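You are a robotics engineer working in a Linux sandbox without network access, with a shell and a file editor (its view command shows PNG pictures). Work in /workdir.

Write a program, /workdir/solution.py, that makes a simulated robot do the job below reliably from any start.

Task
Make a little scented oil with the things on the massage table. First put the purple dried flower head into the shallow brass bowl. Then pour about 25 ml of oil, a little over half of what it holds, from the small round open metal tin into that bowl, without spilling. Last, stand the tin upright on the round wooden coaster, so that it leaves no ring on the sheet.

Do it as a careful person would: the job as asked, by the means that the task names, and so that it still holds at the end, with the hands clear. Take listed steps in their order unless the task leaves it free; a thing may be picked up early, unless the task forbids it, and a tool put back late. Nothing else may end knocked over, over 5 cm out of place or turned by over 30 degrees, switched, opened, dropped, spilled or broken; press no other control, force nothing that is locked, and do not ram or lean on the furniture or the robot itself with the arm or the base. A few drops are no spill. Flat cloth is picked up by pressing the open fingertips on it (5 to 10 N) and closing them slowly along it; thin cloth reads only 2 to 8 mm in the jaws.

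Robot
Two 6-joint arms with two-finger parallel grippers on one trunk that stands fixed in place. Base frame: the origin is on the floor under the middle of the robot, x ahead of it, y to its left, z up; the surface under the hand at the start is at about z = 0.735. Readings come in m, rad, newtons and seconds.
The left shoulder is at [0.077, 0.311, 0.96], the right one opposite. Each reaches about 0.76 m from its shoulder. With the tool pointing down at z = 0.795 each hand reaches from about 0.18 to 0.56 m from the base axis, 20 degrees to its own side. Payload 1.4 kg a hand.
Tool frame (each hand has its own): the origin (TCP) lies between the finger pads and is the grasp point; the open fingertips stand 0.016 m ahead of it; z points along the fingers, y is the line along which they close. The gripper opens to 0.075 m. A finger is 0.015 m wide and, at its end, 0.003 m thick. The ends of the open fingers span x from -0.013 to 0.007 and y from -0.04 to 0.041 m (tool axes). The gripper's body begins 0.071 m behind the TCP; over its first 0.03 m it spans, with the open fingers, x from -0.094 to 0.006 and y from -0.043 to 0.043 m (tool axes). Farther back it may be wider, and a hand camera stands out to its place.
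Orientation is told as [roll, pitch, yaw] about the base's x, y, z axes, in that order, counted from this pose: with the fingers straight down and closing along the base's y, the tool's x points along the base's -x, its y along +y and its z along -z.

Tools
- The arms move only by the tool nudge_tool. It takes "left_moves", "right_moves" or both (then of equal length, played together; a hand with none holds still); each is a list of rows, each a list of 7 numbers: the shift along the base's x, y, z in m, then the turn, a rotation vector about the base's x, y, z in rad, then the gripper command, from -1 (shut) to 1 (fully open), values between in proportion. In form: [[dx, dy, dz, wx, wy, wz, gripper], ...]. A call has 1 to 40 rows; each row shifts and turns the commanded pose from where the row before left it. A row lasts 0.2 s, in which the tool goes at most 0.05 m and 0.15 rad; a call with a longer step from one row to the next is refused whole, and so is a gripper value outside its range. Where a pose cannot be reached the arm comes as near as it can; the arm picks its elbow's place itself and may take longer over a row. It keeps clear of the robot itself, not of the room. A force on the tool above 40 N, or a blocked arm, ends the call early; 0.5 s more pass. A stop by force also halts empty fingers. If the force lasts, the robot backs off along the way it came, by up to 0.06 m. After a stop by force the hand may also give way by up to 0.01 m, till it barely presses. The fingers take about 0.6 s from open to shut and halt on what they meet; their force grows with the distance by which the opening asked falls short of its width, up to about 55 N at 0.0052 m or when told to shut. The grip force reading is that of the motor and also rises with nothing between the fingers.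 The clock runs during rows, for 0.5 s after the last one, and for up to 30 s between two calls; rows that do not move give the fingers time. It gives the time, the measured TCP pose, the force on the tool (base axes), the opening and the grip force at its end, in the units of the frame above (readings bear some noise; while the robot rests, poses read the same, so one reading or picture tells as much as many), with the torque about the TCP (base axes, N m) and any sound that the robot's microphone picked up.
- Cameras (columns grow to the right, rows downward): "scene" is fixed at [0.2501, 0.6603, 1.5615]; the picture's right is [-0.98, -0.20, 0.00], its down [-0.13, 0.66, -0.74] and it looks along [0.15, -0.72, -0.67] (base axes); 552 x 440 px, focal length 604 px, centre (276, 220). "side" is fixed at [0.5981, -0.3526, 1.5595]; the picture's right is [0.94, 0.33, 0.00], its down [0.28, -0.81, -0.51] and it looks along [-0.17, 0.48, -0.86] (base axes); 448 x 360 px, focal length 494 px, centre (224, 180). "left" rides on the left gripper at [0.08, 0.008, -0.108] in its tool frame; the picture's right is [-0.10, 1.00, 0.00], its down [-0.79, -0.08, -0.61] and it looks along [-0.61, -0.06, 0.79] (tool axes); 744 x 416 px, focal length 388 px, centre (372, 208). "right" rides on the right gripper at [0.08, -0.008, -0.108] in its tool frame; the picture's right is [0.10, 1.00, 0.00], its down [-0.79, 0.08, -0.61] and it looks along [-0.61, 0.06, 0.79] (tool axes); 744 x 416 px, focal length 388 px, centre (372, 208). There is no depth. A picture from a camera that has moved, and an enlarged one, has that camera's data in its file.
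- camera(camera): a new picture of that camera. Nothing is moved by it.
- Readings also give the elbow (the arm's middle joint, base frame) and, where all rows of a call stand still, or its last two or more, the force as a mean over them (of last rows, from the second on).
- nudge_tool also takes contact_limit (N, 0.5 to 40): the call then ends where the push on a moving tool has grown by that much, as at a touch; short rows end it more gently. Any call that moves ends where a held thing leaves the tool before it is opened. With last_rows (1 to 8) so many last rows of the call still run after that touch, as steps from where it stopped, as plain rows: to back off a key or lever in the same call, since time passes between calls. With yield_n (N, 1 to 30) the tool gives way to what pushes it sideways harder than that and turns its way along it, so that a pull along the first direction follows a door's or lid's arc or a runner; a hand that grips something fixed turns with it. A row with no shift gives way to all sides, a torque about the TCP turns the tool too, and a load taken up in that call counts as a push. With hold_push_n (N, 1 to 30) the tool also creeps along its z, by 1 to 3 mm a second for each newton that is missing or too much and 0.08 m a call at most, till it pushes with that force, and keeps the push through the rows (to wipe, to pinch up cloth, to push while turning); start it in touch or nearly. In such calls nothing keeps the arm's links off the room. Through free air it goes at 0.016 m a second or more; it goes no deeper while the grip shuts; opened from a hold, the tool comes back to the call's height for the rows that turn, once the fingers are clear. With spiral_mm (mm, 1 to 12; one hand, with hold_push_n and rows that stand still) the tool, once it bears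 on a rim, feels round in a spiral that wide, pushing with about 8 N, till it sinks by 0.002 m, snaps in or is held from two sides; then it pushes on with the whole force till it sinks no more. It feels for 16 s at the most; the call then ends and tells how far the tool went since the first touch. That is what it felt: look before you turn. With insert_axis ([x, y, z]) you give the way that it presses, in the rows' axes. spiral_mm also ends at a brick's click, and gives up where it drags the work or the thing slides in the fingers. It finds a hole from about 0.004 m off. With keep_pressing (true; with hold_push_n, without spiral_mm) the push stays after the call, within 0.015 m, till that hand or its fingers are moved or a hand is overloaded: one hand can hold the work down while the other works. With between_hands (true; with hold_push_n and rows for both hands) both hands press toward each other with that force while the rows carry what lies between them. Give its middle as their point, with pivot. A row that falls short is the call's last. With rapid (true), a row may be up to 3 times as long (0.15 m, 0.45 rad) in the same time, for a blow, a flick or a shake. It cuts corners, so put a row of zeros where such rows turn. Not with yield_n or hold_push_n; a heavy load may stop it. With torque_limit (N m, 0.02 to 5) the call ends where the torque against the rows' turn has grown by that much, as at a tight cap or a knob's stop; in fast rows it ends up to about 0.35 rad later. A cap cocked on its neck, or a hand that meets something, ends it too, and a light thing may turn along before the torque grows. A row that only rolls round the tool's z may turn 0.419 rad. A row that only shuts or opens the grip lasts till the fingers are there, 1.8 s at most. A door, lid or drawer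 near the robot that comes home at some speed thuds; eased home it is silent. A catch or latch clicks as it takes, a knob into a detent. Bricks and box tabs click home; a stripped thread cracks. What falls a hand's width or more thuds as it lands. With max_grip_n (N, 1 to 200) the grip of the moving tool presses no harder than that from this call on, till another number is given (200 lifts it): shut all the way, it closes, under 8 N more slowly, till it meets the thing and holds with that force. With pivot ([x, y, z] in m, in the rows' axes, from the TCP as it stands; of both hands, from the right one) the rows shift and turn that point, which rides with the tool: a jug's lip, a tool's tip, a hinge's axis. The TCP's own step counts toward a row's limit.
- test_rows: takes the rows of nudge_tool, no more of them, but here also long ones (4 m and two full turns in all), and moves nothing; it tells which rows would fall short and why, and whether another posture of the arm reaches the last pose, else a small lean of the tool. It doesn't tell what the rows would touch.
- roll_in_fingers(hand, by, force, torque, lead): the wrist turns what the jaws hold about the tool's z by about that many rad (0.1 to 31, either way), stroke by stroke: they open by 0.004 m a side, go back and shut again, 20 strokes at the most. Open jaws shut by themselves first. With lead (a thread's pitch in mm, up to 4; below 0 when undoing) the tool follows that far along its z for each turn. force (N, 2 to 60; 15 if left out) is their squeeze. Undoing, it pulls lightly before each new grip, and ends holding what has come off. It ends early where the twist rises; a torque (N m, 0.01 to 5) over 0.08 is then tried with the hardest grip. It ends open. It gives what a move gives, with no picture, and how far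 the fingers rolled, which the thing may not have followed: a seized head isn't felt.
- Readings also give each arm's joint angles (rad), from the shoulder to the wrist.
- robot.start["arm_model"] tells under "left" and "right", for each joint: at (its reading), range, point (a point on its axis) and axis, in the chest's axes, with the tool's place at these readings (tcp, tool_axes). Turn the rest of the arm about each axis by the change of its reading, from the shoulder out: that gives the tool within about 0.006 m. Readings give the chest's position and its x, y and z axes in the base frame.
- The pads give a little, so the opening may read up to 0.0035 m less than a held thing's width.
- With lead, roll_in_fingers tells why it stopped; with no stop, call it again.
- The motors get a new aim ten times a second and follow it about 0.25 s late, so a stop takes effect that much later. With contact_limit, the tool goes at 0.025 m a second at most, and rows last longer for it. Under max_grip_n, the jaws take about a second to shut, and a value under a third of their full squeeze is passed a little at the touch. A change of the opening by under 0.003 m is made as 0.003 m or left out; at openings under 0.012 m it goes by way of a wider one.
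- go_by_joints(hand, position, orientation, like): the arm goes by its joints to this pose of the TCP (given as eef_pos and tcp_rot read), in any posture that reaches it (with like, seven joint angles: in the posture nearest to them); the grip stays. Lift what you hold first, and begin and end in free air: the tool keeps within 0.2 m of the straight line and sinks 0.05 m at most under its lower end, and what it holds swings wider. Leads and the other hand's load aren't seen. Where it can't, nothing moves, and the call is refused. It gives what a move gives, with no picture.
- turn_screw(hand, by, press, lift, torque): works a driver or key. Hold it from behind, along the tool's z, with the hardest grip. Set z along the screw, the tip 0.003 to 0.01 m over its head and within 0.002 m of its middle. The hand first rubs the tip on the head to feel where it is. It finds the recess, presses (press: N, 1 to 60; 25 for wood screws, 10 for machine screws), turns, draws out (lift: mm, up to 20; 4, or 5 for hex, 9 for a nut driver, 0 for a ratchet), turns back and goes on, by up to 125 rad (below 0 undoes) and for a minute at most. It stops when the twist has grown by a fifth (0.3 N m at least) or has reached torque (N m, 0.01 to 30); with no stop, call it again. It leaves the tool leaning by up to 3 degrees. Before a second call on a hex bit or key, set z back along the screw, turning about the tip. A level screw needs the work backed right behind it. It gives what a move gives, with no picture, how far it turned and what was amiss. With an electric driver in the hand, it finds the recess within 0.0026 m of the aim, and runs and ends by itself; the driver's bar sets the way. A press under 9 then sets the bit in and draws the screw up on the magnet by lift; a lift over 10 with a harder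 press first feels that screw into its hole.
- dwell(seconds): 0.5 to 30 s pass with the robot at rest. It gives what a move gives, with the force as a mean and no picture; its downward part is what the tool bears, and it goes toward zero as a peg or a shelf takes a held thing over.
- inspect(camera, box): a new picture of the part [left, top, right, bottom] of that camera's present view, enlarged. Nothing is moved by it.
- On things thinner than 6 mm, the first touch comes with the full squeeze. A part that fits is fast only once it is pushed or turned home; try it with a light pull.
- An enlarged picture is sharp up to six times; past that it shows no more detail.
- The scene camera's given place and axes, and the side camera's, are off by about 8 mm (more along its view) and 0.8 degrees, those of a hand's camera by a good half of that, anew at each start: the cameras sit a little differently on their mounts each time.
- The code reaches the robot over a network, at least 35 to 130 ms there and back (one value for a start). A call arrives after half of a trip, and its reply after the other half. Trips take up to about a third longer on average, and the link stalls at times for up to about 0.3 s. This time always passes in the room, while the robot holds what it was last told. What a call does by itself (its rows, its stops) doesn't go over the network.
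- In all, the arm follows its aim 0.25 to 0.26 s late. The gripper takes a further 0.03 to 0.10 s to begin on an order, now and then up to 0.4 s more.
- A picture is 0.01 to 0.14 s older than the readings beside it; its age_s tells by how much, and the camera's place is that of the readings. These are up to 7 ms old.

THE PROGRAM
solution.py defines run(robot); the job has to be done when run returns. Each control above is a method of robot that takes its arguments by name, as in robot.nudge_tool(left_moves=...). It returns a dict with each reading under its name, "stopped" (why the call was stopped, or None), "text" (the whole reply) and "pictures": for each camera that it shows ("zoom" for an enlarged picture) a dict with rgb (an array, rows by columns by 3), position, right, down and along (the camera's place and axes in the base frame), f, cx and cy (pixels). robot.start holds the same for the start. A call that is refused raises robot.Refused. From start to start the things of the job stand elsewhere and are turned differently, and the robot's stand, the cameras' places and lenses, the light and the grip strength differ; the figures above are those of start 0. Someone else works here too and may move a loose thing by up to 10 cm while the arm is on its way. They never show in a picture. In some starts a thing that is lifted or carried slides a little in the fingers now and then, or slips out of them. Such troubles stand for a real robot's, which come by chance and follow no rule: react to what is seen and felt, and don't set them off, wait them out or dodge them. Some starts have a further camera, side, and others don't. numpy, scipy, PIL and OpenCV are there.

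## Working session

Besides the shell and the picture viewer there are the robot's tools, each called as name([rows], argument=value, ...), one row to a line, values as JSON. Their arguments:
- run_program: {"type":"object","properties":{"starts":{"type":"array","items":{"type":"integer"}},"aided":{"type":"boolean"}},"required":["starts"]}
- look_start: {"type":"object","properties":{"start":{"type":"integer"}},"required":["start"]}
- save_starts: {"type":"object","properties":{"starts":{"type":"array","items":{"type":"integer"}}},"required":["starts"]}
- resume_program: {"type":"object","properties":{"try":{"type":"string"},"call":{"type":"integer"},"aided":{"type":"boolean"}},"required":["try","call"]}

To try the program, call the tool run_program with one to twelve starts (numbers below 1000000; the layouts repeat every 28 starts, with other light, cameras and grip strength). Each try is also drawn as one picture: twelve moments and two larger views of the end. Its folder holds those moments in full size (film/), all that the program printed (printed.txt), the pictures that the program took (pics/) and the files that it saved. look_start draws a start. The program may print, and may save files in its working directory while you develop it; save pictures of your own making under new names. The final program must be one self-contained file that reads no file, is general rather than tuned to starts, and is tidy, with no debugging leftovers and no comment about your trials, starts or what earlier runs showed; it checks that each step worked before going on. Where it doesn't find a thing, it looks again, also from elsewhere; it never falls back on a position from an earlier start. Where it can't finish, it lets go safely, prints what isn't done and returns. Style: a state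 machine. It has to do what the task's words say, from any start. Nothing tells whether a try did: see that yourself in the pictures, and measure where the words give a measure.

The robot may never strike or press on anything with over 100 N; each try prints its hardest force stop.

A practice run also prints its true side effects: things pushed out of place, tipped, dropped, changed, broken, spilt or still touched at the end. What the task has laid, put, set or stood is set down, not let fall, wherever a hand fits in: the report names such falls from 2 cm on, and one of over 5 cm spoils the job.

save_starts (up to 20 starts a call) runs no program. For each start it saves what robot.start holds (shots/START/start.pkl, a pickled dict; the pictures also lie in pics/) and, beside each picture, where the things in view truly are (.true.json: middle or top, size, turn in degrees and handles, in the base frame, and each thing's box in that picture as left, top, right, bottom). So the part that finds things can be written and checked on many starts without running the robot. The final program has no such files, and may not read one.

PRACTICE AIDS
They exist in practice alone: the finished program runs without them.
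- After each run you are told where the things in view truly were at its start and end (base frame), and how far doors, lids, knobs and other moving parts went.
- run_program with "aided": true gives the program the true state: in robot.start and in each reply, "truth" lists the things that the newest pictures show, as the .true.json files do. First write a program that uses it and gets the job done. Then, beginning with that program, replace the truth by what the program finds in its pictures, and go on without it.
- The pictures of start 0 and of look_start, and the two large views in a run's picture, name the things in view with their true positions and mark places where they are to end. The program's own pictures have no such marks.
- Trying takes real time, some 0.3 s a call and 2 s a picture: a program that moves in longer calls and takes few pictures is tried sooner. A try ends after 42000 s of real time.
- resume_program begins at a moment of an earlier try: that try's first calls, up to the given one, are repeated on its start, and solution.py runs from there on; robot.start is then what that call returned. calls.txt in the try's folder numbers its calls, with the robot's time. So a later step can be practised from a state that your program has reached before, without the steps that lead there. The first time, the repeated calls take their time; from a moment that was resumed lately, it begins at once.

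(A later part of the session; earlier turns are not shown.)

```bash
cd /workdir && ls && wc -l src/*.py dev.py && cat src/a_geom.py src/b_vision.py
```

```text
ba.py
ba2.py
base0.py
col.py
crop.py
dev.py
ed.py
exp1.py
fit2.py
fitm.py
kin0.py
m1.png
m2.png
m3.png
mk.sh
mont.py
pics
runs
sfm.py
shots
sol.py
solution.py
src
start0
summ.py
t1.py
t2.py
t3.py
t4.py
t5.py
tinm.py
tips.py
tracks.py
vis0.py
  199 src/a_geom.py
  197 src/b_vision.py
  109 src/c_tin.py
  180 src/d_world.py
  152 src/e_plan.py
  177 src/f_arm.py
  165 src/g_eyes.py
  265 src/h_job.py
   50 dev.py
 1494 total
"""Scented oil: flower head into the brass bowl, 25 ml of oil after it, tin onto the coaster.

The arms' readings are a few degrees off, more than an open tin forgives, so every picture
also refines a model of those errors, and all poses below are true poses in the base frame.
"""
import copy
from collections import namedtuple

import cv2
import numpy as np
from scipy.spatial.transform import Rotation

POUR_ML = 25.0
SHEET_Z = 0.735
TRAVEL_HEIGHT = 0.1
ROW_SECONDS = 0.2
FULL_OPENING = 0.075
HANDS = ("left", "right")
UP = np.array([0.0, 0.0, 1.0])

TIN_OUTER, TIN_INNER, TIN_FOOT = 0.02983, 0.02685, 0.029
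TIN_HEIGHT, TIN_DEPTH = 0.026, 0.0235
MENISCUS = 0.0015
MOST_TILT = np.radians(70)
BOWL_FLOOR = 0.004
STAND_FRONT, STAND_TOP = 0.165, 0.865

# A round thing: its extent, the height of its reference point over the sheet, the outline of
# its coloured part as (radius, height) about that point, and how uncertain that outline is.
Shape = namedtuple("Shape", "radius height middle outline roughness")
SHAPES = {
    "flower": Shape(0.013, 0.020, 0.010,
                    ((.005, -.0102), (.010, -.0075), (.0126, -.003),
                     (.0126, .003), (.010, .0075), (.005, .0102)), 0.0008),
    "bowl": Shape(0.060, 0.052, 0.026,
                  ((.036, -.026), (.050, -.020), (.0562, -.010),
                   (.0594, .004), (.0592, .016), (.0565, .026)), 0.0006),
    "coaster": Shape(0.031, 0.018, 0.009, ((.0306, -.008), (.0306, .0088)), 0.0005),
    "tin": Shape(0.030, TIN_HEIGHT, TIN_HEIGHT / 2, ((.025, .011),), 0.003),
    "stone": Shape(0.021, 0.022, 0.011, ((.010, -.008), (.017, .0), (.010, .010)), 0.003),
}
NEEDED = ("tin", "bowl", "coaster", "flower")


# ---------------------------------------------------------------- geometry

FINGERS_DOWN = np.diag([-1.0, 1.0, -1.0])


def unit(v):
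    return v / np.linalg.norm(v, axis=-1, keepdims=True)


def turn(vector):
    """Rotation matrices for rotation vectors."""
    vector = np.asarray(vector, float)
    return Rotation.from_rotvec(vector.reshape(-1, 3)).as_matrix().reshape(vector.shape + (3,))


def turn_about(axis, angle):
    return turn(np.multiply.outer(angle, np.eye(3)[axis]))


def turn_vector(matrix):
    return Rotation.from_matrix(matrix).as_rotvec()


def apply(matrix, vector):
    return (matrix @ np.asarray(vector, float)[..., None])[..., 0]


def angle_between(a, b):
    return np.arctan2(np.linalg.norm(np.cross(a, b), axis=-1), np.sum(a * b, axis=-1))


def aligning(a, b):
    """The least rotation that takes the unit vector a to b."""
    return turn(np.cross(a, b) / np.sinc(angle_between(a, b) / np.pi)[..., None])


def level_distance(a, b):
    return np.linalg.norm((a - b)[..., :2], axis=-1)


def level_vector(yaw):
    return np.stack([np.cos(yaw), np.sin(yaw), np.zeros_like(yaw)], axis=-1)


def tool_axes(yaw, lean):
    """Jaws level, fingers leaning out of the vertical toward the heading yaw."""
    return turn_about(2, yaw) @ turn_about(1, -np.asarray(lean)) @ FINGERS_DOWN


def heading(axes):
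    return np.arctan2(-axes[..., 0, 1], axes[..., 1, 1])


def grid(*values):
    return [g.ravel() for g in np.meshgrid(*values, indexing="ij")]


class Linkage:
    """Closed-form kinematics of one arm; angles count as on the right arm."""

    AXES = ((2, 1), (1, 1), (1, 1), (1, 1), (0, -1), (2, -1))
    ZERO = np.array([0, 0, np.pi / 2, np.pi / 2, np.pi / 2, 0])
    LINKS = np.array([[.02, 0, 0], [0, 0, .264], [.245, 0, .06], [0, 0, -.074], [0, 0, 0],
                      [-.044, 0, -.1663]])
    STRETCHED = np.arctan2(.06, .245)
    LOW = np.array([-2.58, -1.53, STRETCHED + 0.1, -1.53, 0.04, -2.05])
    HIGH = np.array([2.58, 2.05, 3.05, 1.52, 3.10, 2.05])
    MASSES = np.array([0, 1.0, 0.9, 0.45, 0, 1.1])

    def __init__(self, hand, start):
        self.mirror = 1 if hand == "right" else -1
        foot = start["arm_model"][hand]["point"][0]
        self.base = np.array(start["chest position"]) + [foot[0], foot[1], 0]

    def angles(self, reading):
        signs = np.array([self.mirror, 1, 1, 1, self.mirror, self.mirror])
        return self.ZERO + signs * (np.delete(reading, 2) - self.ZERO)

    def azimuth(self, point):
        return np.arctan2(point[..., 1] - self.base[1], point[..., 0] - self.base[0])

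    def forward(self, q):
        """TCP, tool axes, and the point and axis of every joint."""
        point, frame, points, axes = self.base, np.eye(3), [], []
        for (axis, sign), angle, link in zip(self.AXES, q - self.ZERO, self.LINKS):
            points.append(point)
            axes.append(sign * frame[:, axis])
            frame = frame @ turn_about(axis, sign * angle)
            point = point + frame @ link
        return point, frame @ FINGERS_DOWN, np.array(points), np.array(axes)

    def inverse(self, tcp, axes):
        """Joint angles for tool poses; out of reach the arm comes out stretched."""
        frame = axes @ FINGERS_DOWN
        wrist = tcp - apply(frame, self.LINKS[5])
        yaw = self.azimuth(wrist)
        back = turn_about(2, -yaw)
        m, w = back @ frame, apply(back, wrist - self.base) - self.LINKS[0]
        pitch = np.arctan2(m[..., 0, 2], m[..., 2, 2])
        w = w - apply(turn_about(1, pitch), self.LINKS[3])
        upper, fore = np.linalg.norm(self.LINKS[1:3], axis=1)
        cosine = (np.sum(w * w, axis=-1) - upper ** 2 - fore ** 2) / (2 * upper * fore)
        bend = np.arccos(np.clip(cosine, -1, 1))
        shoulder = (np.arctan2(w[..., 0], w[..., 2])
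                    - np.arctan2(fore * np.sin(bend), upper + fore * np.cos(bend)))
        elbow = bend + self.STRETCHED
        return np.stack([yaw, shoulder, elbow, pitch - shoulder - elbow + np.pi,
                         np.pi / 2 + np.arcsin(np.clip(m[..., 1, 2], -1, 1)),
                         -np.arctan2(m[..., 1, 0], m[..., 1, 1])], axis=-1)

    def margin(self, tcp, axes):
        """How far the nearest joint is from its end, in rad."""
        q = self.inverse(tcp, axes)
        return np.minimum(q - self.LOW, self.HIGH - q).min(axis=-1)

    def swing(self, origin, goal, shares):
        """Poses on a swing round the shoulder; a tilt that both ends share is kept throughout."""
        def polar(tcp, axes):
            azimuth, yaw = self.azimuth(tcp), heading(axes)
            aside = (yaw - azimuth + np.pi) % (2 * np.pi) - np.pi
            radius = level_distance(tcp, self.base)
            return np.array([radius, azimuth, tcp[2], azimuth + aside]), turn_about(2, -yaw) @ axes

        (first, tilt), (last, last_tilt) = polar(*origin), polar(*goal)
        radius, azimuth, z, yaw = (first + np.outer(shares, last - first)).T
        tcp = self.base + radius[:, None] * level_vector(azimuth)
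        tcp[:, 2] = z
        tipping = turn(np.outer(shares, turn_vector(last_tilt @ tilt.T)))
        return tcp, turn_about(2, yaw) @ tipping @ tilt

    def gravity_torque(self, q):
        tcp, _, points, axes = self.forward(q)
        centres = (points + np.vstack([points[1:], tcp])) / 2
        moments = [self.MASSES[j:] @ (centres[j:] - points[j]) for j in range(6)]
        return np.sum(np.cross(moments, -9.81 * UP) * axes, axis=1)


def finger_points(opening, side):
    """Points on the edges of one wedge-shaped finger, in the tool frame."""
    s, back, outer = grid(np.linspace(0, 1, 7), (0, 1), (0, 1))
    return np.stack([0.007 - back * (0.012 + 0.03 * s + 0.04 * s ** 3),
                     side * (opening / 2 + outer * (0.003 + 0.03 * s)),
                     0.016 - 0.08 * s], axis=1)


def hand_parts(opening):
    """The convex parts of a hand as point sets in the tool frame."""
    boxes = [((-.094, -.044, .006), (-.05, 0, .05), (-.064, -.1)),
             ((-.11, -.015), (-.035, .035), (-.1, -.24)),
             ((.0, .025, .05, .075), (-.012, .012), (-.112, -.128)),
             ((.075, .099), (-.02, 0, .02), (-.106, -.126))]
    return ([finger_points(opening, side) for side in (-1, 1)]
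            + [np.stack(grid(*box), axis=1) for box in boxes])


# ---------------------------------------------------------------- pictures

Blob = namedtuple("Blob", "hull place fullness")


class View:
    """One picture. place and axes are the best estimate of where its camera truly was."""

    def __init__(self, camera, picture, joints=None):
        self.camera, self.joints = camera, joints
        self.f = picture["f"]
        self.centre = np.array([picture["cx"], picture["cy"]]) - 0.5
        self.size = np.array(picture["rgb"].shape[1::-1])
        u, _, v = np.linalg.svd(np.stack([picture[k] for k in ("right", "down", "along")], 1))
        self.place = self.read_place = np.array(picture["position"], float)
        self.axes = self.read_axes = u @ v
        self.hidden = np.zeros(picture["rgb"].shape[:2], np.uint8)
        self.slope, self.seen, self.missing = None, set(), set()
        self.colour = self._against_sheet(picture["rgb"])

    def _against_sheet(self, rgb):
        """Log redness, yellowness and lightness, each counted from those of the sheet."""
        r, g, b = cv2.split(np.log(cv2.GaussianBlur(rgb.astype(np.float32), (0, 0), 0.8) + 4))
        colour = cv2.merge([r - g, g - b, g])
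        pixels = np.stack(grid(np.arange(0, self.size[0], 4), np.arange(0, self.size[1], 4)), 1)
        samples = colour[pixels[:, 1], pixels[:, 0]]
        pale = (np.abs(samples[:, :2] - 0.06) < 0.17).all(axis=1)
        near = np.linalg.norm((self.on_plane(pixels, SHEET_Z)[:, :2] - [.5, 0]) / [.35, .7], axis=1)
        for chosen in (pale & (near < 1) & (samples[:, 2] > 4.3), pale):
            if chosen.sum() > 200:
                samples = samples[chosen]
                break
        lit = samples[:, 2] > np.percentile(samples[:, 2], 90) - 0.45
        return colour - np.median(samples[lit], axis=0)

    def pixel(self, local):
        return self.centre + self.f * local[..., :2] / np.maximum(local[..., 2:], 1e-3)

    def local(self, points):
        return (points - self.place) @ self.axes

    def project(self, points):
        return self.pixel(self.local(points))

    def on_plane(self, pixels, z):
        flat = (pixels - self.centre) / self.f
        rays = np.concatenate([flat, np.ones_like(flat[..., :1])], axis=-1) @ self.axes.T
        return self.place + rays * (z - self.place[2]) / np.minimum(rays[..., 2:], -1e-3)

    def shows(self, pixels, border=2):
        """Whether pixels lie in the picture and are not covered by the robot."""
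        inside = ((pixels >= border) & (pixels < self.size - 1 - border)).all(axis=-1)
        return inside & (sample(self.hidden, pixels) == 0)

    def hide(self, points):
        local = self.local(points)
        local = local[local[:, 2] > 0.02]
        if len(local) > 2:
            cv2.fillConvexPoly(self.hidden, cv2.convexHull(self.pixel(local).astype(np.int32)), 1)


def sample(image, pixels):
    """Image values at pixels given in an array of any shape."""
    flat = pixels.reshape(-1, 2).astype(np.float32)
    rows = np.resize(flat, (len(flat) // 1024 + 1, 1024, 2))
    values = cv2.remap(image, rows, None, cv2.INTER_LINEAR, borderMode=cv2.BORDER_REPLICATE)
    return values.reshape((-1,) + image.shape[2:])[:len(flat)].reshape(
        pixels.shape[:-1] + image.shape[2:])


def coloured_like(kind, colour):
    red, yellow, light = np.moveaxis(colour, -1, 0)
    if kind == "flower":
        return (red - yellow > 0.2) & (yellow < -0.04) & (red > 0.04)
    if kind == "coaster":
        return (red - 0.45 * yellow > 0.045) & (red + yellow > 0.17) & (red - yellow < 0.13)
    if kind == "bowl":
        return (yellow > 0.13) & (red - 0.45 * yellow < 0.02)
    if kind == "tin":
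        return (yellow - red > 0.16) & (red - 0.45 * yellow < -0.04)
    if kind == "stone":
        return (red + 0.06 * light < -0.035) & (light > -0.2) & (yellow < 0.02)
    return (np.abs(red) < 0.12) & (np.abs(yellow) < 0.12) & (light > -0.7)


def outline_points(kind):
    around = level_vector(np.linspace(0, 2 * np.pi, 24, endpoint=False))
    return np.vstack([radius * around + height * UP for radius, height in SHAPES[kind].outline])


def hull_area(pixels):
    return cv2.contourArea(cv2.convexHull(pixels.astype(np.float32)))


def colour_mask(view, kind):
    mask = coloured_like(kind, view.colour).astype(np.uint8)
    return cv2.morphologyEx(mask, cv2.MORPH_OPEN, np.ones((3, 3), np.uint8))


def patches(view, kind):
    """Convex outlines of the compact patches that have the thing's colour."""
    contours, _ = cv2.findContours(colour_mask(view, kind), cv2.RETR_LIST, cv2.CHAIN_APPROX_SIMPLE)
    return [cv2.convexHull(c)[:, 0].astype(float) for c in contours
            if -cv2.contourArea(c, oriented=True) > max(20, 0.6 * hull_area(c))]


def find_blobs(view, kind, z):
    """Patches with the thing's colour and size that lie on the sheet, the best one first."""
    shape, model, blobs = SHAPES[kind], outline_points(kind), []
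    rise = model[:, 2].mean()
    for hull in patches(view, kind):
        place = view.on_plane((hull.min(axis=0) + hull.max(axis=0)) / 2, z + rise) - rise * UP
        if not (0.12 < place[0] < 0.9 and abs(place[1]) < 0.75):
            continue
        expected = view.project(place + model)
        fullness = hull_area(hull) / max(hull_area(expected), 1)
        length = np.max(np.ptp(hull, axis=0) / np.ptp(expected, axis=0))
        around = view.project(place + model * (shape.radius + 0.02) / model[:, 0].max())
        around = cv2.convexHull(around.astype(np.float32))[:, 0]
        around = around[view.shows(around)]
        if (0.35 < fullness < 1.6 and length < 1.45 and len(around) > 7
                and coloured_like("sheet", sample(view.colour, around)).mean() > 0.5):
            blobs.append(Blob(hull, place, fullness))
    return sorted(blobs, key=lambda blob: abs(np.log(blob.fullness)))


def patch_about(view, kind, place):
    """The convex outline of all that has the thing's colour about the place where it should be."""
    model = outline_points(kind)
    local = view.local(place + model + 0.012 * unit(model))
    if local[:, 2].min() < 0.02:
        return None
    region = np.zeros_like(view.hidden)
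    cv2.fillConvexPoly(region, cv2.convexHull(view.pixel(local).astype(np.int32)), 1)
    pixels = cv2.findNonZero(colour_mask(view, kind) & region)
    return None if pixels is None or len(pixels) < 30 else cv2.convexHull(pixels)[:, 0].astype(float)


def is_missing(view, kind, place):
    """Whether bare sheet shows over much of the place where a thing should be."""
    outline = view.project(place + outline_points(kind))
    if hull_area(outline) < 0.15 * np.ptp(outline, axis=0).max() ** 2:
        return False
    middle = outline.mean(axis=0)
    pixels = middle + np.multiply.outer((0.4, 0.6, 0.8), outline - middle)
    colour = sample(view.colour, pixels)[view.shows(pixels)]
    bare = coloured_like("sheet", colour) & ~coloured_like(kind, colour)
    return len(bare) > 0.6 * len(outline) and bare.mean() > 0.5


def fit_outline(view, kind, hull, guess):
    """A thing's middle in camera axes, with its covariance, from the free tangents of its patch."""
    directions = level_vector(np.linspace(0, 2 * np.pi, 48, endpoint=False))[:, :2]
    reach = directions @ hull.T
    touch = hull[reach.argmax(axis=1)]
    behind = sample(view.colour, touch + 4 * directions)
    free = coloured_like("sheet", behind) & view.shows(touch + directions)
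    if free.sum() < 18:
        return None
    offsets = (reach.max(axis=1) + 0.3 - directions @ view.centre) / view.f
    normals = unit(np.column_stack([directions, -offsets]))[free]
    support = (normals @ (outline_points(kind) @ view.axes).T).max(axis=1)
    start = view.local(guess)
    noise = np.hypot(SHAPES[kind].roughness, 0.7 * start[2] / view.f)
    design = np.column_stack([normals, np.ones(len(normals))]) / noise
    misses = -(normals @ start + support) / noise
    prior = np.diag(1 / np.array([0.1, 0.1, 0.1, noise]) ** 2)
    weights = np.ones(len(normals))
    for scale in (8, 4, 2, 1.5, 1.5, 1.5):
        covariance = np.linalg.inv(design.T * (weights / 6) @ design + prior)
        step = covariance @ design.T @ (weights / 6 * misses)
        weights = 1 / (1 + ((misses - design @ step) / scale) ** 2) ** 2
    if (weights > 0.3).sum() < max(16, 0.65 * len(weights)):
        return None
    return start + step[:3], covariance[:3, :3]


def find_fingertips(lightest, expected):
    """Pixels of the two open fingertips in the lightest of several pictures of a hand camera."""
    tips = []
    for column, row in expected.astype(int):
        left, top = column - 70, row - 70
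        part = cv2.resize(np.exp(lightest[top:top + 140, left:left + 140]), None, fx=4, fy=4,
                          interpolation=cv2.INTER_CUBIC)
        dark = part < (np.percentile(part, 2) + np.percentile(part, 60)) / 2
        count, labels, stats, _ = cv2.connectedComponentsWithStats(dark.astype(np.uint8))
        rooted = [i for i in range(1, count) if stats[i, 1] > 0 and (labels[-1] == i).any()]
        if not rooted:
            return None
        finger = max(rooted, key=lambda i: stats[i, 4])
        end = stats[finger, 1]
        across = np.nonzero(labels[end:end + 16] == finger)[1].mean() + 0.5
        tips.append([left + across / 4 - 0.5, top + end / 4 - 0.5])
    span = np.diff(tips, axis=0)[0] - np.diff(expected, axis=0)[0]
    return np.array(tips) if abs(span[0]) < 60 and abs(span[1]) < 10 else None
```

```bash
cd /workdir && cat src/c_tin.py src/d_world.py
```

```text
# ---------------------------------------------------------------- the tin and its oil

# The middle and the axis of the tin's rim, in the axes of a camera or of the tool that holds it.
Rim = namedtuple("Rim", "middle axis")


def oil_kept(tilt):
    """The most oil, in ml, that the tin keeps at a tilt."""
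    x = TIN_INNER * np.linspace(-1, 1, 400)
    depth = np.maximum(TIN_DEPTH - (TIN_INNER - x) * np.tan(tilt), 0)
    return 2e6 * np.sum(depth * np.sqrt(TIN_INNER ** 2 - x ** 2)) * (x[1] - x[0])


def tilt_keeping(ml):
    tilts = np.linspace(MOST_TILT, 0, 120)
    return np.interp(ml, [oil_kept(tilt) for tilt in tilts], tilts)


def tin_points(rim):
    ring = TIN_OUTER * level_vector(np.linspace(0, 2 * np.pi, 20)) @ aligning(-UP, rim.axis).T
    return rim.middle + np.vstack([ring, ring - TIN_HEIGHT * rim.axis])


def rim_directions(middle, axis, angles):
    """Unit vectors in the plane of the rim; angle 0 points away from the camera."""
    away = unit(middle - (middle @ axis) * axis)
    return np.outer(np.cos(angles), away) + np.outer(np.sin(angles), np.cross(axis, away))


def tin_edges(middle, axis):
    """Points on the tin's visible edges about the rim's middle, their outward directions in the
    picture, and which of them are on the rim's inner edge, where the inside is the darker."""
    around = rim_directions(middle, axis, (np.arange(60) + 0.5) * np.pi / 30)
    near = around[around @ middle < -TIN_OUTER - 0.01]
    inner, outer = (around, around) if unit(middle) @ axis < -0.06 else (around[:0], near)
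    grazing = np.arccos(-TIN_OUTER / max(np.linalg.norm(np.cross(middle, axis)), TIN_OUTER))
    flanks = rim_directions(middle, axis, np.tile([grazing, -grazing], 8))
    points = np.vstack([TIN_INNER * inner, TIN_OUTER * outer, TIN_FOOT * near - TIN_HEIGHT * axis,
                        TIN_OUTER * flanks - np.outer(np.linspace(0.003, 0.02, 16), axis)])
    tangents = np.vstack([np.cross(axis, np.vstack([inner, outer, near])), np.tile(axis, (16, 1))])
    normals = np.cross(middle + points, tangents)
    return points, unit(normals[:, :2]), np.arange(len(points)) < len(inner)


def fit_rim(view, middle, axis, shifts, tips):
    """Fits the tin's edges to a picture, from the best of the given shifts and tips of a guess."""
    scale = view.f / middle[2]
    blur = max(0.8, 0.00022 * scale)
    light = cv2.GaussianBlur(view.colour[..., 2], (0, 0), blur)
    slopes = cv2.merge([cv2.Sobel(light, cv2.CV_32F, *order, scale=blur / 8)
                        for order in ((1, 0), (0, 1))])

    def strength(pixels, normals, inner):
        slope = np.sum(sample(slopes, pixels) * normals, axis=-1) * view.shows(pixels)
        return np.where(inner, np.maximum(slope, -0.3 * slope), 0.7 * np.abs(slope))

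    scores = []
    for tip in tips:
        points, normals, inner = tin_edges(middle, turn(tip) @ axis)
        edge = strength(view.pixel(middle + shifts[:, None] + points), normals, inner)
        scores.append(np.mean(edge / (edge + 0.03), axis=1))
    tip, shift = np.unravel_index(np.argmax(scores), np.shape(scores))
    expected_axis, middle, axis = axis, middle + shifts[shift], turn(tips[tip]) @ axis

    for reach in np.array([1.5, 1.5, 1.2, 1.0, 0.8, 0.8, 0.6, 0.6]) * max(0.001 * scale, 2):
        points, normals, inner = tin_edges(middle, axis)
        local, steps = middle + points, np.linspace(-reach, reach, 41)
        edge = strength(view.pixel(local) + steps[:, None, None] * normals, normals, inner)
        misses, peaks = steps[edge.argmax(axis=0)], edge.max(axis=0)
        weights = peaks ** 2 / (peaks ** 2 + 0.015 ** 2) * (1 - (misses / reach) ** 2) ** 2
        along = np.column_stack([normals, -np.sum(normals * local[:, :2], axis=1) / local[:, 2]])
        along *= view.f / local[:, 2:]
        design = np.hstack([along, np.cross(points, along)])
        noise = 2 * blur
        prior = np.diag(np.repeat([0.03, 0.1], 3) ** -2.0)
        step = np.linalg.solve(design.T * weights @ design / noise ** 2 + prior,
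                               design.T @ (weights * misses) / noise ** 2
                               + prior @ np.append(np.zeros(3), np.cross(axis, expected_axis)))
        middle, axis = middle + step[:3], turn(step[3:]) @ axis
    support = weights[inner].mean() if inner.any() else weights.mean()
    return Rim(middle, axis) if support > 0.4 else None


def find_rim(view, guess, reach, tips=(0.0,)):
    """Searches a picture for the tin's rim within reach of a guess in camera axes."""
    along, distance = unit(guess.middle), np.linalg.norm(guess.middle)
    across = unit(np.cross(along, guess.axis))
    aside = np.arange(-reach, reach, max(0.0009, distance / view.f))
    shifts = np.stack(grid(aside, aside, distance * np.linspace(-0.06, 0.06, 5)), axis=1)
    return fit_rim(view, *guess, shifts @ [across, np.cross(along, across), along],
                   np.outer(tips, across))


def gauge_oil(view, rim, up):
    """The oil in the tin in ml, by where it meets the far wall; None if that is not seen."""
    depths, width = np.arange(0.0005, TIN_DEPTH + 0.001, 0.0001), 12
    around = TIN_INNER * rim_directions(rim.middle, rim.axis, np.linspace(-0.8, 0.8, 60))
    sunk = depths[:, None] + around @ up / (rim.axis @ up)
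    wall = rim.middle + around - sunk[..., None] * rim.axis
    entry = wall * (rim.middle @ rim.axis) / (wall @ rim.axis)[..., None]
    seen = ((np.linalg.norm(entry - rim.middle, axis=-1) < TIN_INNER - 0.0004) & (sunk > 0.0005)
            & view.shows(view.pixel(wall)))
    seen = seen[width:] & seen[:-width]
    oily = sample(view.colour, view.pixel(wall)) @ [-1.5, 1.0, -0.3]
    steps = np.sum(seen * (oily[width:] - oily[:-width]), axis=1) / np.maximum(seen.sum(1), 20)
    height = TIN_DEPTH - MENISCUS - depths[steps.argmax() + width // 2]
    return 1e6 * np.pi * TIN_INNER ** 2 * height if steps.max() > 0.12 else None


# ---------------------------------------------------------------- what is where

# Where a thing stands: its x and y among the unknowns, and its height over the sheet.
Spot = namedtuple("Spot", "slot height")
# A thing's place in camera axes; for the tin also the direction of the vertical.
Sighting = namedtuple("Sighting", "view spot local covariance up")
FINGERTIPS = np.array([[0.006, -0.0395, 0.0155], [0.006, 0.0395, 0.0155]])


def cross_matrix(v):
    return np.cross(np.eye(3), v)


class World:
    """Least-squares estimate of the things' places and of the errors of arms and cameras."""

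    def __init__(self, linkages, cameras):
        self.linkages = linkages
        self.prior, self.spread, self.state = np.zeros(0), np.zeros(0), np.zeros(0)
        self.covariance = np.zeros((0, 0))
        self.sheet = self._unknowns([0.003], [SHEET_Z])
        self.feet = {h: self._unknowns([.004, .004, .004, .012, .012, .004]) for h in HANDS}
        self.offsets = {h: self._unknowns([.01, .01, .015, .04, .035, .05]) for h in HANDS}
        self.sag = {h: self._unknowns([1e-4, .0008, .001, .004, .006, .01],
                                      [0, .0008, .0005, .005, .005, .005]) for h in HANDS}
        self.mounts = {c: self._unknowns((0.55 if c in HANDS else 1.0)
                                         * np.array([.008, .008, .016, .012, .012, .012]))
                       for c in cameras}
        self.spots, self.sightings, self.fingertips, self.stones = {}, [], {}, []

    def _unknowns(self, spread, mean=0.0):
        slot = slice(len(self.state), len(self.state) + len(spread))
        mean = np.zeros(len(spread)) + mean
        self.prior, self.state = np.append(self.prior, mean), np.append(self.state, mean)
        self.spread = np.append(self.spread, spread)
        self.covariance = np.pad(self.covariance, (0, len(mean)))
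        self.covariance[slot, slot] = np.diag(np.square(spread))
        return slot

    @property
    def sheet_z(self):
        return self.state[self.sheet][0]

    def aloft(self, tcp):
        """Points raised, where need be, to the height at which hands travel."""
        return np.maximum(tcp, [-np.inf, -np.inf, self.sheet_z + TRAVEL_HEIGHT])

    def _position(self, spot):
        return np.append(self.state[spot.slot], self.sheet_z + spot.height)

    def place(self, kind):
        return self._position(self.spots[kind])

    def knows(self, kind):
        return kind in self.spots

    def forget(self, kind):
        self.spots.pop(kind, None)

    def expect(self, kind, place):
        height = SHAPES[kind].middle
        if kind == "tin" and self.knows("coaster"):
            height += SHAPES["coaster"].height * (level_distance(place, self.place("coaster")) < 0.04)
        self.spots[kind] = Spot(self._unknowns([0.1, 0.1], place[:2]), height)

    def stone_distance(self, points):
        """How far points are from the place where the white stone was seen most often."""
        if not self.stones:
            return np.inf
        stones = np.array(self.stones)
        votes = np.sum(level_distance(stones[:, None], stones) < 0.02, axis=1)
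        return level_distance(points, stones[votes == votes.max()][-1])

    def _joint_error(self, hand, joints):
        torque = self.linkages[hand].gravity_torque(joints)
        return self.state[self.offsets[hand]] + self.state[self.sag[hand]] * torque

    def posture(self, hand, joints):
        """The true TCP, tool axes, joint points and joint axes that go with these readings."""
        linkage, foot = self.linkages[hand], self.state[self.feet[hand]]
        tcp, tool, points, hinges = linkage.forward(joints + self._joint_error(hand, joints))
        tilt = turn(foot[3:])
        shift = linkage.base + foot[:3] - tilt @ linkage.base
        return tilt @ tcp + shift, tilt @ tool, points @ tilt.T + shift, hinges @ tilt.T

    def joints_for(self, hand, tcp, axes):
        """The readings at which the tool truly has this pose."""
        linkage, foot = self.linkages[hand], self.state[self.feet[hand]]
        back = turn(-foot[3:])
        joints = linkage.inverse(linkage.base + back @ (tcp - linkage.base - foot[:3]), back @ axes)
        return joints - self._joint_error(hand, joints)

    def camera_pose(self, camera, joints, place, axes):
        """True place and axes of a camera, and how its shift and turn vary with the unknowns."""
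        slope = np.zeros((6, len(self.state)))
        if camera in HANDS:
            linkage = self.linkages[camera]
            read_tcp, read_tool, _, _ = linkage.forward(joints)
            tcp, tool, points, hinges = self.posture(camera, joints)
            place, axes = tcp + tool @ read_tool.T @ (place - read_tcp), tool @ read_tool.T @ axes
            motion = np.hstack([np.cross(hinges, place - points), hinges]).T
            slope[:, self.offsets[camera]] = motion
            slope[:, self.sag[camera]] = motion * linkage.gravity_torque(joints)
            slope[:, self.feet[camera]] = np.block([[np.eye(3), cross_matrix(points[0] - place)],
                                                    [np.zeros((3, 3)), np.eye(3)]])
        mount = self.state[self.mounts[camera]]
        slope[:, self.mounts[camera]] = np.kron(np.eye(2), axes)
        return place + axes @ mount[:3], axes @ turn(mount[3:]), slope

    def correct(self, view):
        view.place, view.axes, view.slope = self.camera_pose(view.camera, view.joints,
                                                             view.read_place, view.read_axes)

    def sight_slope(self, view, spot):
        """How a thing's position in camera axes varies with the unknowns."""
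        slope = cross_matrix(self._position(spot) - view.place) @ view.slope[3:] - view.slope[:3]
        slope[:2, spot.slot] += np.eye(2)
        slope[2, self.sheet] += 1
        return view.axes.T @ slope

    def worth_of(self, view, kinds):
        """How much sightings of these things in this view would tell."""
        if not kinds:
            return 0.0
        slope = np.vstack([self.sight_slope(view, self.spots[kind])[:2]
                           / (0.0005 + 0.003 * np.linalg.norm(self.place(kind) - view.place))
                           for kind in kinds])
        return np.linalg.slogdet(np.eye(len(slope)) + slope @ self.covariance @ slope.T)[1]

    def add(self, view, kind, local, covariance, up=None):
        """Takes in one sighting; a thing that is not where it was gets a new spot."""
        play = np.hypot(0.0005, 0.0015 * local[2]) if view.camera in HANDS else 0.0004
        covariance = covariance + play ** 2 * np.eye(3)
        before = dict(self.spots)
        if kind not in before or self._surprise(view, kind, local, covariance) > 5:
            self.expect(kind, view.place + view.axes @ local)
            if self._surprise(view, kind, local, covariance) > 4:
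                self.spots = before
                return False
        self.sightings.append(Sighting(view, self.spots[kind], local, covariance, up))
        self.solve()
        return True

    def _surprise(self, view, kind, local, covariance):
        self.correct(view)
        slope = self.sight_slope(view, self.spots[kind])
        miss = local - view.local(self.place(kind))
        return np.sqrt(miss @ np.linalg.solve(covariance + slope @ self.covariance @ slope.T, miss))

    def _equations(self):
        """Slope, miss and covariance of every measurement."""
        for view in {sighting.view for sighting in self.sightings}:
            self.correct(view)
        for view, spot, local, covariance, up in self.sightings:
            yield self.sight_slope(view, spot), local - view.local(self._position(spot)), covariance
            if up is not None:
                yield (view.axes.T @ cross_matrix(UP) @ view.slope[3:], up - UP @ view.axes,
                       0.01 ** 2 * np.eye(3))
        for hand, tips in self.fingertips.items():
            mount = self.state[self.mounts[hand]]
            for nominal, seen in zip(*tips):
                tip = (nominal - mount[:3]) @ turn(mount[3:])
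                flatten = np.column_stack([np.eye(2), -tip[:2] / tip[2]]) / tip[2]
                slope = np.zeros((2, len(self.state)))
                slope[:, self.mounts[hand]] = flatten @ np.hstack([-np.eye(3), cross_matrix(tip)])
                yield slope, seen - tip[:2] / tip[2], 0.002 ** 2 * np.eye(2)

    def solve(self):
        for tolerance in (100, 3):
            information = np.diag(self.spread ** -2)
            pull = information @ (self.prior - self.state)
            for slope, miss, covariance in self._equations():
                weight = np.linalg.inv(covariance)
                weight /= np.sqrt(1 + miss @ weight @ miss / tolerance ** 2)
                information += slope.T @ weight @ slope
                pull += slope.T @ weight @ miss
            self.covariance = np.linalg.inv(information)
            self.state = self.state + self.covariance @ pull
```

```bash
cd /workdir && cat src/e_plan.py src/f_arm.py
```

```text
# ---------------------------------------------------------------- choosing poses

ASIDES = np.linspace(-1.7, 1.7, 23)
FLOWER_OPENING = 0.048
LIP_HEIGHT = SHAPES["bowl"].height + 0.038

# A way to work at a thing: its cost, the tool's axes, and the TCP as seen from the thing.
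Reach = namedtuple("Reach", "cost axes offset")
# A way to pour: its cost, the hand's heading, and the heading toward which the tin tips.
Pour = namedtuple("Pour", "cost yaw toward")


def grasp_offset(axes, kind, height):
    """The TCP, from a thing's middle, that sets the pads on its axis with the tips just clear."""
    lowest = apply(axes, [0.007, 0, 0.016])[..., 2:]
    tcp_height = 0.004 - lowest
    across = -0.002 * axes[..., 0]
    pad = across + axes[..., 2] * (height - tcp_height - across[..., 2:]) / axes[..., 2, 2:]
    return (height - SHAPES[kind].middle) * UP - pad


def level_axes(hold, yaw):
    """Tool axes with this heading that keep the held tin upright."""
    axes = tool_axes(yaw, np.arctan2(-hold.axis[0], -hold.axis[2]))
    return aligning(apply(axes, hold.axis), UP) @ axes


def standing_pose(hold, foot, yaw):
    """The tool's pose with the tin upright on the point foot."""
    axes = level_axes(hold, yaw)
    return foot + TIN_HEIGHT * UP - apply(axes, hold.middle), axes


def pouring_pose(hold, lip, yaw, toward, tilt):
    """The tool's pose with the tin tipped about its lip."""
    outward = level_vector(toward)
    tipping = turn(tilt * np.cross(UP, outward))
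    axes = tipping @ level_axes(hold, yaw)
    return lip - TIN_OUTER * apply(tipping, outward) - apply(axes, hold.middle), axes


class Planner:
    """Picks for one arm the headings and leans that are well in reach and clear of everything."""

    def __init__(self, world, hand):
        self.world, self.linkage = world, world.linkages[hand]

    def clearance(self, tcp, axes, opening=FULL_OPENING, target=None):
        """The least gap between the hand and the stand, the sheet or a thing other than target."""
        model = np.vstack(hand_parts(opening))
        points = tcp[..., None, :] + model @ np.swapaxes(axes, -1, -2)
        heights = points[..., 2] - self.world.sheet_z
        gaps = [np.maximum(points[..., 0] - STAND_FRONT, points[..., 2] - STAND_TOP) - 0.008,
                level_distance(points, self.linkage.base) - 0.075,
                np.where(model[:, 2] < -0.03, heights, 1)]
        for kind in filter(self.world.knows, NEEDED):
            beside = level_distance(points, self.world.place(kind)) - SHAPES[kind].radius
            over = heights - SHAPES[kind].height
            if kind != target:
                gaps.append(np.maximum(beside, over))
            elif kind == "bowl":
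                gaps.append(np.maximum(np.abs(beside + 0.004) - 0.004, over))
        return np.min(gaps, axis=(0, -1))

    def cost(self, tcp, axes, opening=FULL_OPENING, target=None):
        margin, gap = self.linkage.margin(tcp, axes), self.clearance(tcp, axes, opening, target)
        cost = 2 * np.exp(-np.abs(margin) / 0.1) + 4 * np.exp(-np.abs(gap) / 0.008)
        return np.where((margin > 0.03) & (gap > 0.003), cost, np.inf)

    def _best_reach(self, kind, asides, axes, offsets, opening, extra=0.0):
        tcp = self.world.place(kind) + offsets
        way_down = [tcp + share * (self.world.aloft(tcp) - tcp) for share in (0, 0.4, 1)]
        costs = np.max([self.cost(point, axes, opening, kind) for point in way_down], axis=0)
        costs += 0.3 * asides ** 2 + extra
        for side in (-1, 1):
            finger = tcp + side * (opening / 2 + 0.005) * axes[..., 1]
            costs += 3 * np.exp(-(self.world.stone_distance(finger) / 0.035) ** 2)
        best = costs.argmin()
        return Reach(costs[best], axes[best], offsets[best])

    def _yaws(self, kind, asides=ASIDES):
        return self.linkage.azimuth(self.world.place(kind)) + asides

    def flower_grasp(self):
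        asides, leans = grid(ASIDES, np.linspace(0, 0.9, 13))
        axes = tool_axes(self._yaws("flower", asides), leans)
        return self._best_reach("flower", asides, axes, grasp_offset(axes, "flower", 0.011),
                                FLOWER_OPENING, 2 * (leans - 0.1) ** 2)

    def flower_release(self):
        asides, leans = grid(ASIDES, np.linspace(0, 0.7, 11))
        axes = tool_axes(self._yaws("bowl", asides), leans)
        raised = BOWL_FLOOR + 0.003 + SHAPES["flower"].middle - SHAPES["bowl"].middle
        return self._best_reach("bowl", asides, axes, grasp_offset(axes, "flower", 0.011) + raised * UP,
                                FLOWER_OPENING, 2 * (leans - 0.2) ** 2)

    def tin_grasp(self, tilt):
        """The best grasp that also allows pouring at this tilt and standing the tin on the coaster."""
        options = []
        for lean in np.linspace(0, 0.92, 24):
            axes = tool_axes(self._yaws("tin"), lean)
            grasp = self._best_reach("tin", ASIDES, axes, grasp_offset(axes, "tin", 0.016),
                                     FULL_OPENING, 6 * (lean - 0.25) ** 2)
            if np.isfinite(grasp.cost):
                hold = Rim((TIN_HEIGHT / 2 * UP - grasp.offset) @ grasp.axes, UP @ grasp.axes)
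                later = self.pours(hold, tilt)[0].cost + self.tin_release(hold).cost
                grasp = grasp._replace(cost=grasp.cost + later)
            options.append(grasp)
        return min(options, key=lambda option: option.cost)

    def tin_release(self, hold):
        offsets, axes = standing_pose(hold, SHAPES["coaster"].middle * UP, self._yaws("coaster"))
        return self._best_reach("coaster", ASIDES, axes, offsets, FULL_OPENING)

    def lip(self):
        return self.world.place("bowl") + (LIP_HEIGHT - SHAPES["bowl"].middle) * UP

    def pours(self, hold, tilt):
        """The ways to pour between the fingers, the best one first."""
        asides, backward, skews = grid(ASIDES, (0, 1), (-0.6, -0.3, 0, 0.3, 0.6))
        yaws = self._yaws("bowl", asides)
        towards = yaws + np.pi * backward + skews
        costs = np.max([self.cost(*pouring_pose(hold, self.lip(), yaws, towards, share * tilt))
                        for share in (0, 0.55, 1.05)], axis=0)
        costs += 0.3 * asides ** 2 + 0.3 * backward + 2 * skews ** 2
        return sorted(map(Pour, costs, yaws, towards))

    def pour_from(self, origin, hold, tilt):
        """The best way to pour that the hand can get to from this pose, or None."""
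        for way in self.pours(hold, tilt):
            goal = pouring_pose(hold, self.lip(), way.yaw, way.toward, 0)
            if np.isfinite(way.cost) and self.way_is_free(origin, goal):
                return way
        return None

    def way_is_free(self, origin, goal):
        ends = [(self.world.aloft(tcp), axes) for tcp, axes in (origin, goal)]
        return np.isfinite(self.cost(*self.linkage.swing(*ends, np.linspace(0.1, 0.9, 12)))).all()

    def viewpoints(self, kind):
        """Easy poses, over everything on the sheet, that turn the hand's camera toward a thing."""
        place = self.world.place(kind)
        asides, leans, backs, sides, heights = grid(
            np.linspace(-1.2, 1.2, 7), (0, 0.25, 0.5), (0.02, 0.08, 0.14, 0.2), (-0.07, 0, 0.07),
            (0.005, 0.06))
        axes = tool_axes(self._yaws(kind, asides), leans)
        tcp = (self.world.aloft(place) - backs[:, None] * level_vector(heading(axes))
               + sides[:, None] * axes[..., 1] + heights[:, None] * UP)
        easy = (self.cost(tcp, axes) < 0.7) & (np.abs(tcp[:, 1]) < max(0.42, abs(place[1])))
        return tcp[easy], axes[easy]


# ---------------------------------------------------------------- arms

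class Setback(Exception):
    """A step did not work out; the message says what was seen or felt."""


def eased_calls(seconds):
    """Shares of a move at the ends of its rows, call by call, each with a soft start and stop."""
    rows = int(np.ceil(seconds / ROW_SECONDS)) + 4
    calls = int(np.ceil(rows / 40))
    s = np.linspace(0, 1, rows // calls + 1)[1:]
    return [(call + s - np.sin(2 * np.pi * s) / (2 * np.pi)) / calls for call in range(calls)]


class Arm:
    """Moves one hand to true poses, making up for reading errors and joint friction."""

    FRICTION = np.array([.004, .009, .006, .005, .005, .005])
    BACKLASH = np.array([.0024, .0005, 0, 0, .001, .0005])

    def __init__(self, robot, hand, world, readings):
        self.robot, self.hand, self.world, self.readings = robot, hand, world, readings
        self.linkage, self.planner = world.linkages[hand], Planner(world, hand)
        self.grip, self.slack = 1.0, np.zeros(6)
        self.load = self.hold = None
        self._restart_from_reading()

    @property
    def joints(self):
        return self.linkage.angles(self.readings[self.hand + "_joint angles"]) + self.slack

    @property
    def opening(self):
        return self.readings[self.hand + "_grip_width"]

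    def read_pose(self):
        rotation = Rotation.from_euler("xyz", self.readings[self.hand + "_tcp_rot"])
        return np.array(self.readings[self.hand + "_eef_pos"]), rotation.as_matrix() @ FINGERS_DOWN

    def pose(self):
        return self.world.posture(self.hand, self.joints)[:2]

    def aim(self):
        return self.world.posture(self.hand, self.aimed_joints)[:2]

    def solids(self, with_links):
        """The convex parts of the hand and of a tin in it, as point sets in the base frame."""
        tcp, axes, joints, _ = self.world.posture(self.hand, self.joints)
        parts = hand_parts(self.opening)[:None if with_links else 2]
        parts += [tin_points(self.hold)] if self.hold else []
        corners = np.stack(grid(*[(-0.045, 0.045)] * 3), axis=1)
        links = [np.vstack([a + corners, b + corners]) for a, b in zip(joints, joints[1:])]
        return [tcp + part @ axes.T for part in parts] + links * with_links

    def grips(self, kind):
        narrowest, widest = {"flower": (0.012, 0.034), "tin": (0.053, 0.064)}[kind]
        return narrowest < self.opening < widest

    def _restart_from_reading(self):
        self.command, self.aimed_joints, self.trim = self.read_pose(), self.joints, np.zeros(6)

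    def _row(self):
        """The row that takes the command to the aimed joints plus their trim."""
        tcp, axes, _, _ = self.linkage.forward(
            np.clip(self.aimed_joints + self.trim, Linkage.LOW, Linkage.HIGH))
        step = np.append(tcp - self.command[0], turn_vector(axes @ self.command[1].T))
        self.command = tcp, axes
        return step.tolist() + [self.grip]

    def _send(self, rows, **options):
        try:
            reply = self.robot.nudge_tool(**{self.hand + "_moves": rows}, **options)
        except self.robot.Refused as refusal:
            self._restart_from_reading()
            raise Setback(f"a move was refused: {refusal}") from refusal
        before = self.joints
        self.readings.update(reply)
        self.slack = np.clip(self.slack + before - self.joints, -self.BACKLASH, self.BACKLASH)
        short = [f"{key}: {reply[key]}" for key in reply if "out of reach" in key]
        if reply["stopped"] or short:
            self._restart_from_reading()
            raise Setback(f"the {self.hand} arm stopped: {reply['stopped'] or short[0]}")

    def follow(self, tcps, frames):
        """Goes through true poses, one row each."""
        rows = []
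        for tcp, axes in zip(tcps, frames):
            joints = self.world.joints_for(self.hand, tcp, axes)
            change, self.aimed_joints = joints - self.aimed_joints, joints
            self.trim += ((self.FRICTION * np.sign(change) - self.trim)
                          * np.minimum(1, np.abs(change) / 0.03))
            rows.append(self._row())
        self._send(rows)

    def move(self, tcp, axes, speed=0.09):
        origin = self.aim()
        length = max(np.linalg.norm(tcp - origin[0]),
                     0.35 * np.linalg.norm(turn_vector(axes @ origin[1].T)))
        for shares in eased_calls(length / speed):
            self.follow(*self.linkage.swing(origin, (tcp, axes), shares))

    def settle(self, tolerance=0.0012):
        """Leans the command against the joints' friction until the hand is at its aim."""
        for _ in range(8):
            (tcp, axes), (wanted_tcp, wanted_axes) = self.pose(), self.aim()
            if (np.linalg.norm(tcp - wanted_tcp) < tolerance
                    and np.linalg.norm(turn_vector(axes @ wanted_axes.T)) < 6 * tolerance):
                return
            self.trim += 0.8 * np.clip(self.aimed_joints - self.joints, -0.03, 0.03)
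            self._send([self._row()])

    def touch_down(self, gap):
        """Lowers the load over the gap that is left, the last part in steps, until it bears."""
        tcp, axes = self.aim()
        self.move(tcp - (gap - 0.004) * UP, axes, 0.01)
        free_lag, free_push = self._resistance()
        for depth in gap + np.arange(-0.003, 0.01, 0.001):
            self.follow([tcp - depth * UP], [axes])
            lag, push = self._resistance()
            if lag > free_lag + 0.0012 and push > free_push + 4:
                break
        else:
            raise Setback(f"the {self.load} met nothing to stand on")
        self.aimed_joints, self.trim = self.joints, np.zeros(6)
        self._send([self._row()])

    def _resistance(self):
        return self.pose()[0][2] - self.aim()[0][2], self.readings[self.hand + "_contact_force"][2]

    def rise(self):
        """Goes straight up until the hand is over everything on the sheet."""
        tcp, axes = self.aim()
        if self.world.aloft(tcp)[2] > tcp[2] + 0.003:
            self.move(self.world.aloft(tcp), axes, 0.025 if self.load else 0.05)

    def travel(self, tcp, axes):
        """Goes to a pose over the top of everything on the sheet."""
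        speed = 0.05 if self.load else 0.09
        self.rise()
        self.move(self.world.aloft(tcp), axes, speed)
        if tcp[2] < self.world.aloft(tcp)[2]:
            self.move(tcp, axes, speed / 2)

    def park(self):
        """Swings out of the other arm's way; a held tin keeps its tilt."""
        tcp, axes = self.aim()
        if self.hold:
            swing = turn_about(2, -self.linkage.azimuth(tcp))
            goal = self.linkage.base + swing @ (self.world.aloft(tcp) - self.linkage.base)
            axes = swing @ axes
        else:
            yaw = -0.8 * self.linkage.mirror
            goal, axes = self.linkage.base + 0.25 * level_vector(yaw) + 0.03 * UP, tool_axes(yaw, 0.1)
        if np.linalg.norm(goal - tcp) > 0.03:
            self.travel(goal, axes)

    def set_opening(self, opening, rows=1):
        """Takes the jaws to an opening; more rows do it more gently."""
        openings = np.linspace(self.opening, opening, rows + 1)[1:]
        grips = np.clip(2 * openings / FULL_OPENING - 1, -1, 1).tolist()
        self.grip = grips[-1]
        self._send([[0.0] * 6 + [grip] for grip in grips + grips[-1:]])

    def let_go(self, opening):
        self.load = self.hold = None
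        self.set_opening(opening, 4)

    def squeeze(self, force):
        """Shuts the jaws with a bounded force and waits until they stand still."""
        self.grip = -1.0
        for _ in range(8):
            before = self.opening
            self._send([[0.0] * 6 + [self.grip]] * 3, max_grip_n=force)
            if abs(self.opening - before) < 0.0004:
                return
```

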